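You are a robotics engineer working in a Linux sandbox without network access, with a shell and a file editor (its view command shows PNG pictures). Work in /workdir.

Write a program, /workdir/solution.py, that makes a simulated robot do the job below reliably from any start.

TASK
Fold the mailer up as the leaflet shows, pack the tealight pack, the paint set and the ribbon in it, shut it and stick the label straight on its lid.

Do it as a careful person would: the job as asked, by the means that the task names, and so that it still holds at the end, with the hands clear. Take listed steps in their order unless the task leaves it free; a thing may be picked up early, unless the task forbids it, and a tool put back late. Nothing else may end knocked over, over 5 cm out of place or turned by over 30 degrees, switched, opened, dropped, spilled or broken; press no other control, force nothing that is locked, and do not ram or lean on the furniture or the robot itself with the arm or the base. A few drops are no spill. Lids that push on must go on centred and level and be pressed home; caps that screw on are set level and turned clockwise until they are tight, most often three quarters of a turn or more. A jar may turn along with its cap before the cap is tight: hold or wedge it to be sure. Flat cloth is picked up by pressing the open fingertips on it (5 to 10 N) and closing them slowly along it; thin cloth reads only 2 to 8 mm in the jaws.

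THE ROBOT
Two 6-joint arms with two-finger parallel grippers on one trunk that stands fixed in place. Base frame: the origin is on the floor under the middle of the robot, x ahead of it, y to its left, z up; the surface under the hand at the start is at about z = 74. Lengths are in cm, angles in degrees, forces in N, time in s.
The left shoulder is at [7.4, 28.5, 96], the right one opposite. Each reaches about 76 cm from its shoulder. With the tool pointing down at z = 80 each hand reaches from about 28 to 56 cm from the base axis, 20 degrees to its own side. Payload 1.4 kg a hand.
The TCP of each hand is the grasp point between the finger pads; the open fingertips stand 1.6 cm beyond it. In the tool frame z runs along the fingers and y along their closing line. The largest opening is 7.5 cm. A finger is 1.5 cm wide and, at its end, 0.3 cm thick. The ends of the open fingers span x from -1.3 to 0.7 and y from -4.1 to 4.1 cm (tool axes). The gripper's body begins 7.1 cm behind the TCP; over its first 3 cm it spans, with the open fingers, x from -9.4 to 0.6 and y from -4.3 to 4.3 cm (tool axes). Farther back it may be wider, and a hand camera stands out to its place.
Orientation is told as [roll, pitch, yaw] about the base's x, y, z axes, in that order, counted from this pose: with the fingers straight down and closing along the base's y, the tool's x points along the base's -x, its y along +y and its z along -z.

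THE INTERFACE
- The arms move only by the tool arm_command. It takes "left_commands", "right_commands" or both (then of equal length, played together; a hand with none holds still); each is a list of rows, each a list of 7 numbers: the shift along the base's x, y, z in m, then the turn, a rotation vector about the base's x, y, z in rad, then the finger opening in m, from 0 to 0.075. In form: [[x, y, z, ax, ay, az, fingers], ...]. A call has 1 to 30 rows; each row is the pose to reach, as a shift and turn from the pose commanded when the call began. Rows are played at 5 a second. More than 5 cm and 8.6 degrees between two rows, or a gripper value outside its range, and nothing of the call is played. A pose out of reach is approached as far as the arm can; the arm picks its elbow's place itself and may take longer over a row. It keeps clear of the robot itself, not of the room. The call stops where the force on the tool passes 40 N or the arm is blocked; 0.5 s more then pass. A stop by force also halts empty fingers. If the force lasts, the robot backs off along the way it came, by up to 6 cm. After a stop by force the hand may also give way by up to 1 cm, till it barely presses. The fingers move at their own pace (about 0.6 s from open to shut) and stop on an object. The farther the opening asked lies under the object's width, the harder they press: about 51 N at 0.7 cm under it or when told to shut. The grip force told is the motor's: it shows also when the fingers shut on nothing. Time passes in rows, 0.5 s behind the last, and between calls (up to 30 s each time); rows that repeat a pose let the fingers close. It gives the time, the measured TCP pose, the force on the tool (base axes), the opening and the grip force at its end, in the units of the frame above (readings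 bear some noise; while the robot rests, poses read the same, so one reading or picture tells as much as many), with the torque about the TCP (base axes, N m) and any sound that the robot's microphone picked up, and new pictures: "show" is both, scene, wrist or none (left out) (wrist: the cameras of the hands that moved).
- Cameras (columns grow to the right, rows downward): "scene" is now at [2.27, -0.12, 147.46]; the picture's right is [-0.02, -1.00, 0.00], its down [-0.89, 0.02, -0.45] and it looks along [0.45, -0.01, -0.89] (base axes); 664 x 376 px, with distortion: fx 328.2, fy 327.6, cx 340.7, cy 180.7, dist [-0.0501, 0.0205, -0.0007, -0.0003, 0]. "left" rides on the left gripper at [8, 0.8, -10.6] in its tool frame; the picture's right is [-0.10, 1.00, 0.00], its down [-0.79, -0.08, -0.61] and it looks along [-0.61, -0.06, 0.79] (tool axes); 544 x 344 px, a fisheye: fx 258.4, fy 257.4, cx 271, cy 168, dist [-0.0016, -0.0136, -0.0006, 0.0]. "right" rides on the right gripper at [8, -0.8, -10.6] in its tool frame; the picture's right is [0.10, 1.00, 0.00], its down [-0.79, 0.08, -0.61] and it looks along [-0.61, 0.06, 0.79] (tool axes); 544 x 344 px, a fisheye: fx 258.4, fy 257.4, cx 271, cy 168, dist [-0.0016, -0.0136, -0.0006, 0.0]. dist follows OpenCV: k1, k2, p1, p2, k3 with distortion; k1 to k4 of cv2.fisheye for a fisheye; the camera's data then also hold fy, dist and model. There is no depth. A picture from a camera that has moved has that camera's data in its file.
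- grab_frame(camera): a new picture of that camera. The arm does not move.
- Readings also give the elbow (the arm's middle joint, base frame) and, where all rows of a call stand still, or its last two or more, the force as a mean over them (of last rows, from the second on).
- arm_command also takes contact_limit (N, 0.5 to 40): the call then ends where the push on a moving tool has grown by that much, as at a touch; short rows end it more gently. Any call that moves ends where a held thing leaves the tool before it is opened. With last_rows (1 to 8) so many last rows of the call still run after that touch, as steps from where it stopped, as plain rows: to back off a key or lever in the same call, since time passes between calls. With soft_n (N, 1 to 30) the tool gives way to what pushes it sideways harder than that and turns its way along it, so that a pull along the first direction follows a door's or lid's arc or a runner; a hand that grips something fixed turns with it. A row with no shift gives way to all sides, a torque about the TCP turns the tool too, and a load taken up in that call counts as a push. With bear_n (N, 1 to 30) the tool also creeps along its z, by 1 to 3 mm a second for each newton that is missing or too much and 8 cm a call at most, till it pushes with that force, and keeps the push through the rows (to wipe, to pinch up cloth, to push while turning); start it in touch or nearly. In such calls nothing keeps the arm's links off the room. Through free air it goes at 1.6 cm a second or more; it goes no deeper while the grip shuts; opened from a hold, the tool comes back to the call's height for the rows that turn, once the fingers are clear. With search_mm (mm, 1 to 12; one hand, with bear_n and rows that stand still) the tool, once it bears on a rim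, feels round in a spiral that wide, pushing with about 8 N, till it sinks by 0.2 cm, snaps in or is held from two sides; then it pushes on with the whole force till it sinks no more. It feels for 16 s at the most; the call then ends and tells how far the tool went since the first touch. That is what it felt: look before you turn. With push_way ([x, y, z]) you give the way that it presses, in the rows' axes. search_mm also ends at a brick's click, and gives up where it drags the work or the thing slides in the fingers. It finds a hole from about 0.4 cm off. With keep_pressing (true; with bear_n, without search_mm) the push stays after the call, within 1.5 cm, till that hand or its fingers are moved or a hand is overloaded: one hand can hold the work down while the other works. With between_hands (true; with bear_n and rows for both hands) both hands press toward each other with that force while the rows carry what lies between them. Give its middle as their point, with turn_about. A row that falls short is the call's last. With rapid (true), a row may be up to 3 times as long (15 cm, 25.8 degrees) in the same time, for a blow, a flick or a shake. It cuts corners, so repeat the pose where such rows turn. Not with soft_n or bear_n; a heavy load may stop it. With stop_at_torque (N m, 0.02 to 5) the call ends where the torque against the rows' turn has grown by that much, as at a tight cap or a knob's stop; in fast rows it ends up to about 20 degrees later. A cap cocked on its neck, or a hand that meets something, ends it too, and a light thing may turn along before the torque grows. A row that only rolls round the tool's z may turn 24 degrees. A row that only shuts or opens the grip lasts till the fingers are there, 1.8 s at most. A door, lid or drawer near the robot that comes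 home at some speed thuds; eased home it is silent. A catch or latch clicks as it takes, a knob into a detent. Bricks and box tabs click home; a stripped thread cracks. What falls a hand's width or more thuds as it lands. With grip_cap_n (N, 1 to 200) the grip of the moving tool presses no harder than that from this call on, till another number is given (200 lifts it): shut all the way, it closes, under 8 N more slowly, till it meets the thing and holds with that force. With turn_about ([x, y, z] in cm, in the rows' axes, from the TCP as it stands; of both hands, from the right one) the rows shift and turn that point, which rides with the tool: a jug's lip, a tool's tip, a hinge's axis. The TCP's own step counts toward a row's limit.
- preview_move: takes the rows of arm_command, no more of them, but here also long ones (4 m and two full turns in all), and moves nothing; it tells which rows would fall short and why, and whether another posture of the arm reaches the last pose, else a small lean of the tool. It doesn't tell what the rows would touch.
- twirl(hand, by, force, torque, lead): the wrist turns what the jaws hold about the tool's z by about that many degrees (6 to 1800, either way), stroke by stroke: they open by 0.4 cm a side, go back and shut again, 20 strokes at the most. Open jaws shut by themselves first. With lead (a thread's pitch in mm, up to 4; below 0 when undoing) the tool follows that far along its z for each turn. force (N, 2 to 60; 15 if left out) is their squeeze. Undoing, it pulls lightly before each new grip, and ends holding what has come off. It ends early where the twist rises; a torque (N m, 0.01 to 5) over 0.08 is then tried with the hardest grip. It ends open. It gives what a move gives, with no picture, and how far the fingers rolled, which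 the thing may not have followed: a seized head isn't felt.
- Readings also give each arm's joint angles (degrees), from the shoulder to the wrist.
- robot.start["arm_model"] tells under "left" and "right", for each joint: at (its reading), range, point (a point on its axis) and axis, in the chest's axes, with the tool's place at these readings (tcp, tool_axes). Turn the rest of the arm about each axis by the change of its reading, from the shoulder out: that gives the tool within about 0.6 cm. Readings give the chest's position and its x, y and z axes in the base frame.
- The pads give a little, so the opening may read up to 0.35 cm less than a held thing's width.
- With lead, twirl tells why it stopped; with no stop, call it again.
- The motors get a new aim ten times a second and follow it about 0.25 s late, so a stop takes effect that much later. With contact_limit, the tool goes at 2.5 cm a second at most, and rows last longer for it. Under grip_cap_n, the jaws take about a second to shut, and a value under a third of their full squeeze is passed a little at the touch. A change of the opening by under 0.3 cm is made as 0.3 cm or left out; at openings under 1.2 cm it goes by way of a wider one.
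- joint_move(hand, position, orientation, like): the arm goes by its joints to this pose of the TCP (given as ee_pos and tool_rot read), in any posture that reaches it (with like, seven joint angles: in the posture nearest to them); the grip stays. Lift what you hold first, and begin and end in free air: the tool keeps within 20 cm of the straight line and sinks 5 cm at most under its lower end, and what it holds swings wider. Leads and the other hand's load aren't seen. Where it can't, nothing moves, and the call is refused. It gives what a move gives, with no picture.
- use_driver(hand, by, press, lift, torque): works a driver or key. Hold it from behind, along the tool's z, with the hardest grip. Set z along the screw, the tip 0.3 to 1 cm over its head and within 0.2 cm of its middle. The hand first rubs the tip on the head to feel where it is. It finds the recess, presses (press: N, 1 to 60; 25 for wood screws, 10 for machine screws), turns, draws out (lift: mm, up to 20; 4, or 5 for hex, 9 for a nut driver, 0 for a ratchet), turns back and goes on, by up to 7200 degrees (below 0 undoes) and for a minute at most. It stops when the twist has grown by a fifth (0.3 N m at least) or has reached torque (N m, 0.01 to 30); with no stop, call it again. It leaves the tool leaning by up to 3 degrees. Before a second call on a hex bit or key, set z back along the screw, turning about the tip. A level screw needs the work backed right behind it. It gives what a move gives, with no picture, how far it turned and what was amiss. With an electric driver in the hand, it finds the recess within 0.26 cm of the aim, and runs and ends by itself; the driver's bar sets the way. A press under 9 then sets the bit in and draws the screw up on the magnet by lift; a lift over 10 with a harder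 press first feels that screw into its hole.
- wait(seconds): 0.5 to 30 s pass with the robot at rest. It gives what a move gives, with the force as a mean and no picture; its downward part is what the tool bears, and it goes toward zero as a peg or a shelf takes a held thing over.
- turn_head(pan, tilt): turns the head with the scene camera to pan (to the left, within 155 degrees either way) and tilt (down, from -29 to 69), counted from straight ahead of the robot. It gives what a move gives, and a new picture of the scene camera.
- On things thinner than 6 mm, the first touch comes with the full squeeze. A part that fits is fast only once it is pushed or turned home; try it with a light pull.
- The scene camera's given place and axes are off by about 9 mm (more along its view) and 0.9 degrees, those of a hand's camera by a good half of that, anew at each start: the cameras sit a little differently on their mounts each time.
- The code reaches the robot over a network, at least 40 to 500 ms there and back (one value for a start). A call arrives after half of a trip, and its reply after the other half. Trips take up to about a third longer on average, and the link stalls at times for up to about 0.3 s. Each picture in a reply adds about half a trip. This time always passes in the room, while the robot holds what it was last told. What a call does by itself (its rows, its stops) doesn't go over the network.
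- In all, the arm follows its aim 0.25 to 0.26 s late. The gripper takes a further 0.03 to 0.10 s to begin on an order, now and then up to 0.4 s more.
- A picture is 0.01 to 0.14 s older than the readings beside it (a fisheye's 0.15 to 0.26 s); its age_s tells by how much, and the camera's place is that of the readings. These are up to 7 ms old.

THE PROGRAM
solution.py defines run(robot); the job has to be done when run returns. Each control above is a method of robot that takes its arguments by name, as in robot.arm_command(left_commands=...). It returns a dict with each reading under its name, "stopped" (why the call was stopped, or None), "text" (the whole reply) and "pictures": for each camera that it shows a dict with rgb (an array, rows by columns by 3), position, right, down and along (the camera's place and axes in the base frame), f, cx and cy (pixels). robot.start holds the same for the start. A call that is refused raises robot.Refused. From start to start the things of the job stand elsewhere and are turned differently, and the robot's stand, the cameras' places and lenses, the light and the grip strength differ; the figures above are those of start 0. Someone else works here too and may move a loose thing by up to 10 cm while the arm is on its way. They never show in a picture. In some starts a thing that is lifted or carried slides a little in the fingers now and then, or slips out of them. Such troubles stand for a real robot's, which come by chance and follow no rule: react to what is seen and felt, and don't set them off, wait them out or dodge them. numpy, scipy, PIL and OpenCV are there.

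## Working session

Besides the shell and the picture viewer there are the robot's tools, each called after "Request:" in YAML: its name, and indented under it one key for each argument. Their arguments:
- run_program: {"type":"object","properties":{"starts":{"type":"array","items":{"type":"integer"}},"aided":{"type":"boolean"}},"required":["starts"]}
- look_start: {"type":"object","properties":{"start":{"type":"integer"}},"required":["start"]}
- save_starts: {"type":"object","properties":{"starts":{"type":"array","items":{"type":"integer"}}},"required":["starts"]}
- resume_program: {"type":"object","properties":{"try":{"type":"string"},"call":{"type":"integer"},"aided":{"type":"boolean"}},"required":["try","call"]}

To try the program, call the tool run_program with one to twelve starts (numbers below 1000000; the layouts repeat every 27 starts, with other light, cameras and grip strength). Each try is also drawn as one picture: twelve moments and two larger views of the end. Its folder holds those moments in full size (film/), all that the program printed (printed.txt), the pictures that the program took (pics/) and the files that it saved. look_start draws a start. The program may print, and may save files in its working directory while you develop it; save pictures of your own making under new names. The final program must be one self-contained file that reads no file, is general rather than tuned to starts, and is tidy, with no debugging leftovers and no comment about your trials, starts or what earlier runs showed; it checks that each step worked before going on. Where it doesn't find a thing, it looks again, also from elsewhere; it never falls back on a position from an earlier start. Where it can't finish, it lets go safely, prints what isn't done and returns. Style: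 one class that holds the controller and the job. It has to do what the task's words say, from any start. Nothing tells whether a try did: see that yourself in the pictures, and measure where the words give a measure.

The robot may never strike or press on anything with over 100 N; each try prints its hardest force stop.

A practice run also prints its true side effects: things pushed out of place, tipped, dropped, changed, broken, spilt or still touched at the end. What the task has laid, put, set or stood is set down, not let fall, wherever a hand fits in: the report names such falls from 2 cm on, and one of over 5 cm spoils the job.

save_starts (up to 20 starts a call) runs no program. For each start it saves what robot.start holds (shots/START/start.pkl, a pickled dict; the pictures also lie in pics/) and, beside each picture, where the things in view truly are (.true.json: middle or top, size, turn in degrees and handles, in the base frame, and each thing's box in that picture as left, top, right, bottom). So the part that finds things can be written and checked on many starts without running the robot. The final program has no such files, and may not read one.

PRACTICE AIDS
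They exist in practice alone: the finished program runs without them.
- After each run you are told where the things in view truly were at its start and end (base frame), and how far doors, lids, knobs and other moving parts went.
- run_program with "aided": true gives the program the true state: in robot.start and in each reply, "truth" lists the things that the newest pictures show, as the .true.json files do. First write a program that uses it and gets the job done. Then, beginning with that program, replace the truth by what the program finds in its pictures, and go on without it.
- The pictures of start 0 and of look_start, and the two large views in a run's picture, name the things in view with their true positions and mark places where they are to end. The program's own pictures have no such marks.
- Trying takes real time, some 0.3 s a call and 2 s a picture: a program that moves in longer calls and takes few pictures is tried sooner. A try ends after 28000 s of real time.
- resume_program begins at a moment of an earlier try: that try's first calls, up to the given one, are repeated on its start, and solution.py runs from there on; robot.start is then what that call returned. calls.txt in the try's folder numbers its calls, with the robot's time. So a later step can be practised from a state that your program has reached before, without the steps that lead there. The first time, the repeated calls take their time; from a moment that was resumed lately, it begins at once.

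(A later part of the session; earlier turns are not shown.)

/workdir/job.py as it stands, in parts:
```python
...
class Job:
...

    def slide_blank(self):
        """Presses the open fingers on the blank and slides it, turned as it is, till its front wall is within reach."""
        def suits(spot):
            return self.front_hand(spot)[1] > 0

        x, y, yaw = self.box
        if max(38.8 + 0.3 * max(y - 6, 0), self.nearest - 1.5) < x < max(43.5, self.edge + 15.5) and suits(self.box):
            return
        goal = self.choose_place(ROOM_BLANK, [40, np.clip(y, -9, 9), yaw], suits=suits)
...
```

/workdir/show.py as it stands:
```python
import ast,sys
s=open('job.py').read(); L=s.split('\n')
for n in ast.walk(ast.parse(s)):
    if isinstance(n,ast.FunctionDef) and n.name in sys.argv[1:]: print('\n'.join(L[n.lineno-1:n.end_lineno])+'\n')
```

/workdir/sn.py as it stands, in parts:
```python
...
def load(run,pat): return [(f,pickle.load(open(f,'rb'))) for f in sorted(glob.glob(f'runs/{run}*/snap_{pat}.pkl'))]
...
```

```bash
cd /workdir; for s in 196 187 178; do echo "== $s"; awk '/== front/,0' runs/143_start$s/log.txt | grep -v "choose_place\|  fit" | sed 's/lift_front_edge//; s/slide_blank//; s/(row.*body/body/' | cut -c1-190 | awk -v s=$s '(s==196 && NR>=12 && NR<=44) || (s==187 && NR<=26) || (s==178 && NR<=34)'; done
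```

```text
== 196
[133] :1020   | d[-0.3,0.2,0] R[3.2,-28.1,16.9]F[1,-1,0]g0.0/43
[138] fold_front:1158   | d[0.1,-0.1,0] L[-9.1,26.6,17.1]F[1,0,0]g0.0/41 R[3.4,-28.0,17.0]F[1,-1,-1]g0.0/42
[140] :1060   | d[0.1,-0.1,0] R[-8.5,-3.7,7.3]F[-1,0,1]g7.4/0
[143] :1061   | d[0.0,-0.1,0] R[-8.7,-3.6,1.6]F[0,0,0]g7.4/0
[154] :1065   | d[0.0,-0.1,0] R[-9.3,-3.9,0.3]F[3,-2,22]g7.3/0 PV2:right : row 1 body
[156] :1066   | d[0.0,-0.1,0] R[-9.5,-4.0,0.2]F[0,0,22]g7.0/0
[158] :1068   | d[-0.1,0.0,0] R[-9.4,-4.1,0.1]F[-1,0,22]g6.1/13
[160] :1070   | d[-0.2,0.0,0] R[-7.9,-4.0,0.9]F[-1,1,20]g4.3/0
[162] :1075   | d[-1.6,-0.1,0] R[-8.2,-4.4,0.6]F[0,0,4]g0.0/0
[164] :1076   | d[-1.6,-0.1,0] R[-8.0,-3.4,6.7]F[1,0,-2]g7.5/0
[167] fold_front:1161   | d[0.1,-0.1,0] R[4.8,-27.7,17.0]F[2,0,0]g0.0/42
    place [ 38.     2.   -12.74]
[206] :1008   | d[0.1,-0.0,0] R[1.0,0.4,8.6]F[1,0,0]g7.5/0 PV8:right : row 1, 2 body
[211] :1009   | d[0.1,-0.0,0] R[0.4,-0.2,0.5]F[-3,-2,10]g7.5/0 stopped in row 6 (right hand): the force on the tool passed its limit at 40 N (the reading
[213] :1016   | d[0.8,1.2,0] R[0.9,2.3,0.5]F[-1,-4,7]g7.5/0
[216] :1016   | d[0.6,2.1,-0] R[0.4,4.8,0.4]F[-2,-3,7]g7.5/0
[219] :1016   | d[0.3,2.3,-0] R[-0.2,6.8,0.4]F[0,-3,6]g7.5/0
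[222] :1019   | d[-0.3,-1.5,1] R[0.9,0.5,8.3]F[0,0,-1]g7.5/0
[224] :1020   | d[-0.3,-1.5,1] R[3.9,-27.7,17.3]F[0,0,1]g0.0/42
[228] :1008   | d[0.0,-0.1,0] R[0.8,0.7,9.1]F[-1,-1,0]g7.5/0
[231] :1009   | d[0.0,-0.1,-0] R[0.1,-0.4,0.5]F[-1,-1,7]g7.5/0
[233] :1016   | d[0.8,1.2,-1] R[0.7,2.2,0.4]F[-2,-4,8]g7.5/0
[236] :1016   | d[-0.0,1.1,-0] R[-0.4,2.6,0.4]F[0,-3,8]g7.5/0
[239] :1016   | d[0.0,-0.1,0] R[-0.2,1.8,0.4]F[0,-4,7]g7.5/0
[242] :1016   | d[0.0,-0.1,0] R[-0.4,2.1,0.4]F[2,-7,10]g7.5/0
[245] :1016   | d[-0.1,0.0,0] R[-1.3,3.2,0.5]F[1,-3,6]g7.5/0
[248] :1016   | d[-0.0,0.0,-0] R[-1.8,3.7,0.5]F[1,-4,5]g7.5/0
[251] :1019  F=2 | d[0.2,-0.9,1] R[0.8,0.5,8.8]F[0,-1,-1]g7.5/0
[253] :1020   | d[0.2,-0.9,1] R[4.1,-27.7,17.2]F[1,0,0]g0.0/43
[256] :1008   | d[0.0,-0.0,0] R[0.7,0.8,8.6]F[-2,-1,1]g7.5/0
[259] :1009   | d[-0.0,-0.0,0] R[0.3,-0.0,0.5]F[-2,-1,6]g7.5/0
[261] :1016   | d[-0.0,-0.0,0] R[0.1,0.4,0.4]F[-3,-4,7]g7.5/0
[264] :1016   | d[-0.2,0.7,-0] R[-0.6,1.5,0.4]F[0,-3,6]g7.5/0
== 187
== front call 58 t=70 cpu=8 [ 31.59   6.98 -10.92] 
    place [38.  3.  0.]
    place [ 38.    4.5 -10.9]
[73] :1008   | d[-0.0,-0.0,-0] R[0.7,0.5,8.5]F[0,0,0]g7.5/0 PV3:right : row 1, 2 body
[76] :1009   | d[-0.0,-0.0,-0] R[0.5,-0.2,0.5]F[-2,-2,10]g7.5/0
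[78] :1016   | d[1.6,-0.1,0] R[3.2,-0.2,0.7]F[-3,0,7]g7.5/0
[81] :1016   | d[1.6,-0.7,1] R[5.2,-1.2,0.7]F[-3,1,5]g7.5/0
[84] :1016   | d[0.8,-0.9,2] R[6.9,-2.2,0.7]F[-4,1,5]g7.5/0
[87] :1019   | d[-1.3,0.7,-0] R[1.3,0.3,8.5]F[0,0,-1]g7.5/0
[89] :1020   | d[-1.3,0.7,-0] R[3.2,-28.0,17.0]F[1,0,0]g0.0/46
[92] :1008   | d[0.0,-0.1,1] R[0.9,0.5,8.6]F[0,-1,1]g7.5/0
[95] :1009   | d[-0.0,-0.1,0] R[0.5,-0.4,0.5]F[-2,-2,8]g7.5/0
[97] :1016   | d[1.2,-0.1,1] R[2.7,-0.6,0.7]F[-5,0,6]g7.5/0
[100] :1016   | d[0.9,-0.8,1] R[5.0,-2.1,0.7]F[-2,1,5]g7.5/0
[103] :1016   | d[0.4,-0.7,2] R[5.8,-2.7,0.7]F[-3,1,4]g7.5/0
[106] :1019   | d[-1.2,0.8,-1] R[1.2,0.3,8.5]F[0,0,-1]g7.5/0
[108] :1020   | d[-1.2,0.8,-1] R[0.5,-28.2,17.1]F[0,0,0]g0.0/41
[111] :1008   | d[-0.0,-0.0,-0] R[0.8,0.5,8.6]F[0,-2,0]g7.5/0
[114] :1009   | d[-0.1,-0.1,-0] R[0.4,-0.1,0.5]F[-1,-2,8]g7.5/0
[116] :1016   | d[0.8,-0.3,0] R[2.0,-0.6,0.7]F[-3,0,6]g7.5/0
[119] :1016   | d[0.5,-0.4,1] R[2.6,-1.4,0.7]F[-3,1,5]g7.5/0
[122] :1016   | d[0.1,-0.5,1] R[3.2,-1.9,0.7]F[-2,1,5]g7.5/0
[125] :1016   | d[0.0,-0.1,0] R[3.4,-1.9,0.7]F[-4,1,4]g7.5/0
[128] :1016   | d[0.1,-0.2,0] R[3.9,-2.2,0.7]F[-3,1,5]g7.5/0
[131] :1019   | d[-0.4,0.4,0] R[1.1,0.3,8.5]F[0,0,-1]g7.5/0
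[133] :1020   | d[-0.4,0.4,0] R[-0.8,-28.1,17.0]F[1,0,0]g0.0/41
== 178
== front call 58 t=94 cpu=8 [33.97 -1.82 11.91] 
    place [38. -1.  0.]
    place [38.  -3.  11.9]
[83] :1008   | d[-0.0,0.0,-0] L[0.8,-0.5,8.5]F[0,0,1]g7.5/0 PV8:right : row 1, 2 body
[86] :1009   | d[-0.0,-0.1,0] L[0.3,0.3,0.5]F[-1,2,9]g7.5/0
[88] :1016   | d[1.6,-0.2,-3] L[2.9,-0.9,0.6]F[-4,1,9]g7.5/0
[91] :1016   | d[2.1,-0.3,-4] L[4.8,-2.3,0.6]F[-2,2,6]g7.5/0
[94] :1016   | d[0.7,-0.2,-1] L[3.6,-2.4,0.5]F[-3,2,8]g7.5/0
[97] :1016   | d[0.2,-0.1,0] L[3.1,-2.4,0.5]F[-4,5,9]g7.5/0
[100] :1016   | d[0.1,-0.0,0] L[3.0,-2.5,0.4]F[-4,5,10]g7.5/0
[103] :1016   | d[0.1,-0.0,0] L[3.0,-2.6,0.4]F[-1,5,9]g7.5/0
[106] :1019   | d[-1.0,0.8,-1] L[0.9,-0.5,8.5]F[0,0,-1]g7.5/0
[108] :1020   | d[-1.0,0.8,-1] L[-1.4,28.2,17.1]F[0,-1,0]g0.0/41
[111] :1008   | d[0.0,-0.1,0] L[0.9,-0.5,8.5]F[0,1,0]g7.5/0
[114] :1009   | d[-0.0,-0.1,-0] L[0.5,0.0,0.5]F[-2,2,8]g7.5/0
[116] :1016   | d[0.4,-0.5,-0] L[1.0,-0.7,0.5]F[-2,4,9]g7.5/0
[119] :1016   | d[0.3,-0.3,1] L[1.0,-0.9,0.5]F[-4,7,10]g7.5/0
[122] :1016   | d[0.1,-0.0,0] L[0.8,-0.8,0.5]F[-4,7,12]g7.5/0
[125] :1016   | d[0.1,-0.1,0] L[1.0,-1.4,0.4]F[-2,6,11]g7.5/0
[128] :1016   | d[0.1,-0.1,0] L[1.2,-2.1,0.4]F[-2,7,10]g7.5/0
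[131] :1016   | d[0.1,-0.0,0] L[1.3,-2.7,0.4]F[-1,6,10]g7.5/0
[134] :1019   | d[-0.3,0.6,-1] L[0.8,-0.6,8.5]F[-1,0,0]g7.5/0
[136] :1020   | d[-0.3,0.6,-1] L[-2.2,28.1,17.2]F[2,-1,0]g0.0/41
[139] :1008   | d[0.1,-0.1,-0] L[1.2,-0.8,8.6]F[-1,1,0]g7.5/0
[142] :1009   | d[0.1,-0.1,-0] L[0.5,-0.0,0.5]F[-2,1,10]g7.5/0
[144] :1016   | d[0.2,-0.3,1] L[0.7,-0.5,0.5]F[-2,4,9]g7.5/0
[147] :1016   | d[0.3,-0.5,0] L[0.9,-1.1,0.4]F[-3,5,10]g7.5/0
[150] :1016   | d[0.1,-0.0,0] L[0.6,-0.8,0.4]F[-3,6,10]g7.5/0
[153] :1016   | d[0.1,-0.1,0] L[0.6,-1.3,0.4]F[0,5,9]g7.5/0
[156] :1016   | d[0.0,-0.1,0] L[0.4,-2.2,0.4]F[1,5,7]g7.5/0
[159] :1016   | d[0.0,-0.1,0] L[0.1,-2.9,0.4]F[1,5,8]g7.5/0
[162] :1019   | d[0.1,0.8,-0] L[0.9,-0.7,8.5]F[0,0,-1]g7.5/0
[164] :1020   | d[0.1,0.8,-0] L[-2.5,28.0,17.1]F[2,0,0]g0.0/40
TROUBLE ['fold_front:1156', ':1002'] RuntimeError("the blank didn't slide to its place")
```

```bash
cd /workdir; grep -h "force on the tool" runs/143_start*/log.txt | cut -c1-260; grep -h -B2 "force on the tool" runs/143_start187/log.txt | cut -c1-160; python - <<'EOF'
import glob,pickle,cv2,numpy as np
T=[]
for d,ns in (('143_start196',(1,250)),('143_start178',(1,135)),('143_start187',(1,134))):
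    fs=sorted(glob.glob(f'runs/{d}/snap_*scene.pkl'),key=lambda f:int(f.split('snap_')[1].split('_')[0]))
    for n in ns:
        f=next(f for f in fs if int(f.split('snap_')[1].split('_')[0])>n); T.append(cv2.resize(pickle.load(open(f,'rb'))['camera'].rgb[0:270,130:550],None,fx=1,fy=1))
cv2.imwrite('view/a.png',np.vstack([np.hstack(T[0::2]),np.hstack(T[1::2])])[...,::-1])
EOF
```

```text
[243] slide_blank:1009   | d[-0.1,0.0,0] L[0.5,-0.3,0.6]F[-1,2,9]g7.5/0 stopped in row 6 (left hand): the force on the tool passed its limit at 40 N (the readings
[211] slide_blank:1009   | d[0.1,-0.0,0] R[0.4,-0.2,0.5]F[-3,-2,10]g7.5/0 stopped in row 6 (right hand): the force on the tool passed its limit at 40 N (the reading
    place [38.    4.5  -5.74]
[238] slide_blank:1008   | d[-0.1,0.0,0] L[1.1,-0.7,8.7]F[-1,0,1]g7.5/0 PV2:right : row 1, 2 (row 1:  the robot's body
[243] slide_blank:1009   | d[-0.1,0.0,0] L[0.5,-0.3,0.6]F[-1,2,9]g7.5/0 stopped in row 6 (left hand): the force on the tool passed its limit at 40 N (the readin
```

View /workdir/view/a.png

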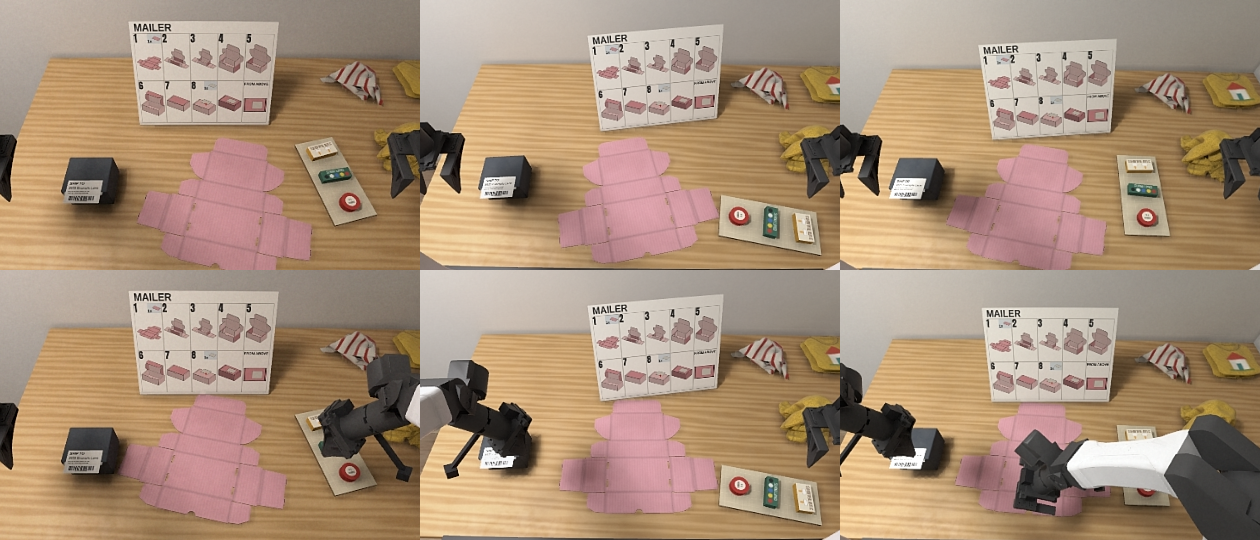

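```bash
cd /workdir; python show.py choose_place slide_blank lift_front_edge; cat exp.py; wc -l job.py
```

```text
    def choose_place(self, needs, best, swivel=0, shoulder=6, suits=lambda spot: True):
        """The place for the mailer nearest to the best one for the arms where the points in needs are clear.

        It keeps back from the table's edge. From y = shoulder on to the left, it has to stand farther out and turned
        to the right by swivel for each cm. Of the nearly as good places, it is the first that suits.
        """
        best = np.r_[max(best[0], self.nearest), best[1:]]
        self.park(*HANDS)
        self.locate()
        camera = self.look()
        rims = self.project(camera, self.at(self.rims(self.angles, 100 * UP), self.box))
        free, x, y = self.plan_view(camera, self.free_mask(camera) + self.silhouette(rims, camera.rgb.shape), 0)
        free = cv2.morphologyEx(np.uint8((free > 0.5) | (x < self.edge + 1.5)), cv2.MORPH_CLOSE, np.ones((3, 3)))
        patches = cv2.connectedComponents(free, connectivity=4)[1]
        free = np.uint8(patches == patches[0, 0])
        room = (cv2.distanceTransform(free, cv2.DIST_L2, 5) - cv2.distanceTransform(1 - free, cv2.DIST_L2, 5)) / 2

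        def pose(ahead, left):
            return np.array([ahead, left, best[2]]) + max(left - shoulder, 0) * np.array([0.35, 0, -swivel])

        def cost(spot):
            points = self.at(np.c_[needs, np.zeros(len(needs))], pose(*spot))
            lack = 1.5 - self.sample(room, (points[:, 1::-1] - [y[0, 0], x[0, 0]]) * 2)
            crowding = sum(lack[part].max(initial=0) for part in (needs[:, 0] > 23, needs[:, 0] <= 23))
            overhang = max(0, self.edge + 1.5 - points[:, 0].min())
            return 8 * crowding + 2.5 * overhang + np.linalg.norm((spot - best[:2]) * [2, 1])

        spots = [pose(*spot) for spot in sorted(np.mgrid[38:43.1:0.5, -12:16.1:0.5].reshape(2, -1).T, key=cost)[:80:4]]
        return next(filter(suits, spots), spots[0])

    def slide_blank(self):
        """Presses the open fingers on the blank and slides it, turned as it is, till its front wall is within reach."""
        def suits(spot):
            return self.front_hand(spot)[1] > 0

        x, y, yaw = self.box
        if max(38.8 + 0.3 * max(y - 6, 0), self.nearest - 1.5) < x < max(43.5, self.edge + 15.5) and suits(self.box):
            return
        goal = self.choose_place(ROOM_BLANK, [40, np.clip(y, -9, 9), yaw], suits=suits)
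        for left in range(3, -1, -1):
            if np.linalg.norm((goal - self.box)[:2]) < (1.2 if left < 3 or suits(self.box) else 0.6):
                return
            if not left:
                raise RuntimeError("the blank didn't slide to its place")
            touches = {hand: waypoint([1, 0, CARD] - 0.65 * rot[:, 0], rot, 7.5, -5 * UP)
                       for hand in HANDS for rot in [lean(hand, 90, 30, 0)]}
            hand = max(HANDS, key=lambda hand: self.margin(hand, *(self.placed(touches[hand], box)
                                                                   for box in (self.box, goal))))
            arm, touch = self.arms[hand], touches[hand]
            self.approach(hand, beside(touch, 8 * UP, free=True))
            self.work(hand, [beside(touch, UP), {**touch, "step": 1}])
            arm.held_box = self.box
            for _ in range(6):
                miss = (goal - self.box) * [1, 1, 0]
                if np.linalg.norm(miss) < 0.5 or np.linalg.norm((arm.held_box - self.box)[:2]) > 6:
                    break
                arm.held_box = arm.held_box + miss * min(1.3, 4 / np.linalg.norm(miss))
                self.work(hand, touch, step=1.2, rest=3)
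                self.locate()
            arm.held_box = None
            self.work(hand, [touch, beside(touch, UP), beside(touch, 8 * UP)])
            self.stand_by(hand)
            self.locate()

    def lift_front_edge(self, hand, tilt, squeeze):
        """Nips the flat front wall between its edge and the base and tilts it up; tells whether it came."""
        top = next((angle for angle in (51, 47, 43)
                    if self.margin(hand, self.placed(self.straddle(hand, angle), self.box)) > 0.5), 39)
        flat = self.straddle(hand, tilt, span=7.2, grip=7.4)
        self.approach(hand, beside(flat, 7 * UP, free=True), "front")
        self.work(hand, beside(flat, 1.5 * UP))
        self.settle(hand)
        press = next((press for press in (24, 22, 20) if self.clear_of_trunk(
            hand, [self.placed(self.straddle(hand, tilt + 1.5, press, grip=6.9), self.box)])), 18)
        self.work(hand, [{**flat, "step": 0.7}, self.straddle(hand, tilt, press - 4, span=7.2, grip=7.4)])
        self.work(hand, [dict(grip=6.9), dict(rows=2), self.straddle(hand, tilt + 1.5, press, grip=6.9, rows=2)],
                  grip_cap_n=squeeze)
        self.work(hand, dict(grip=0), rest=5)
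        for angles, rest in zip(np.split(np.linspace(3, top, 8), [3, 5]), (1, 1, 10)):
            self.work(hand, [self.straddle(hand, angle, 24, min(28, 10 + 2 * angle), rows=3) for angle in angles],
                      rest=rest)
            lifted, reached = self.width(hand) > 5, angles[-1]
            if not lifted:
                break
        self.work(hand, self.straddle(hand, reached, 10, grip=7.5 * lifted), rest=4)
        self.work(hand, [self.straddle(hand, reached, grip=7.5 * lifted),
                         beside(self.straddle(hand, min(reached, 30), grip=7.5), 5 * UP)], grip_cap_n=200)
        self.angles["front"] = 25 if lifted else 8
        self.locate("front")
        return self.angles["front"] > 15

UNTIL='rfe'
1882 job.py
```

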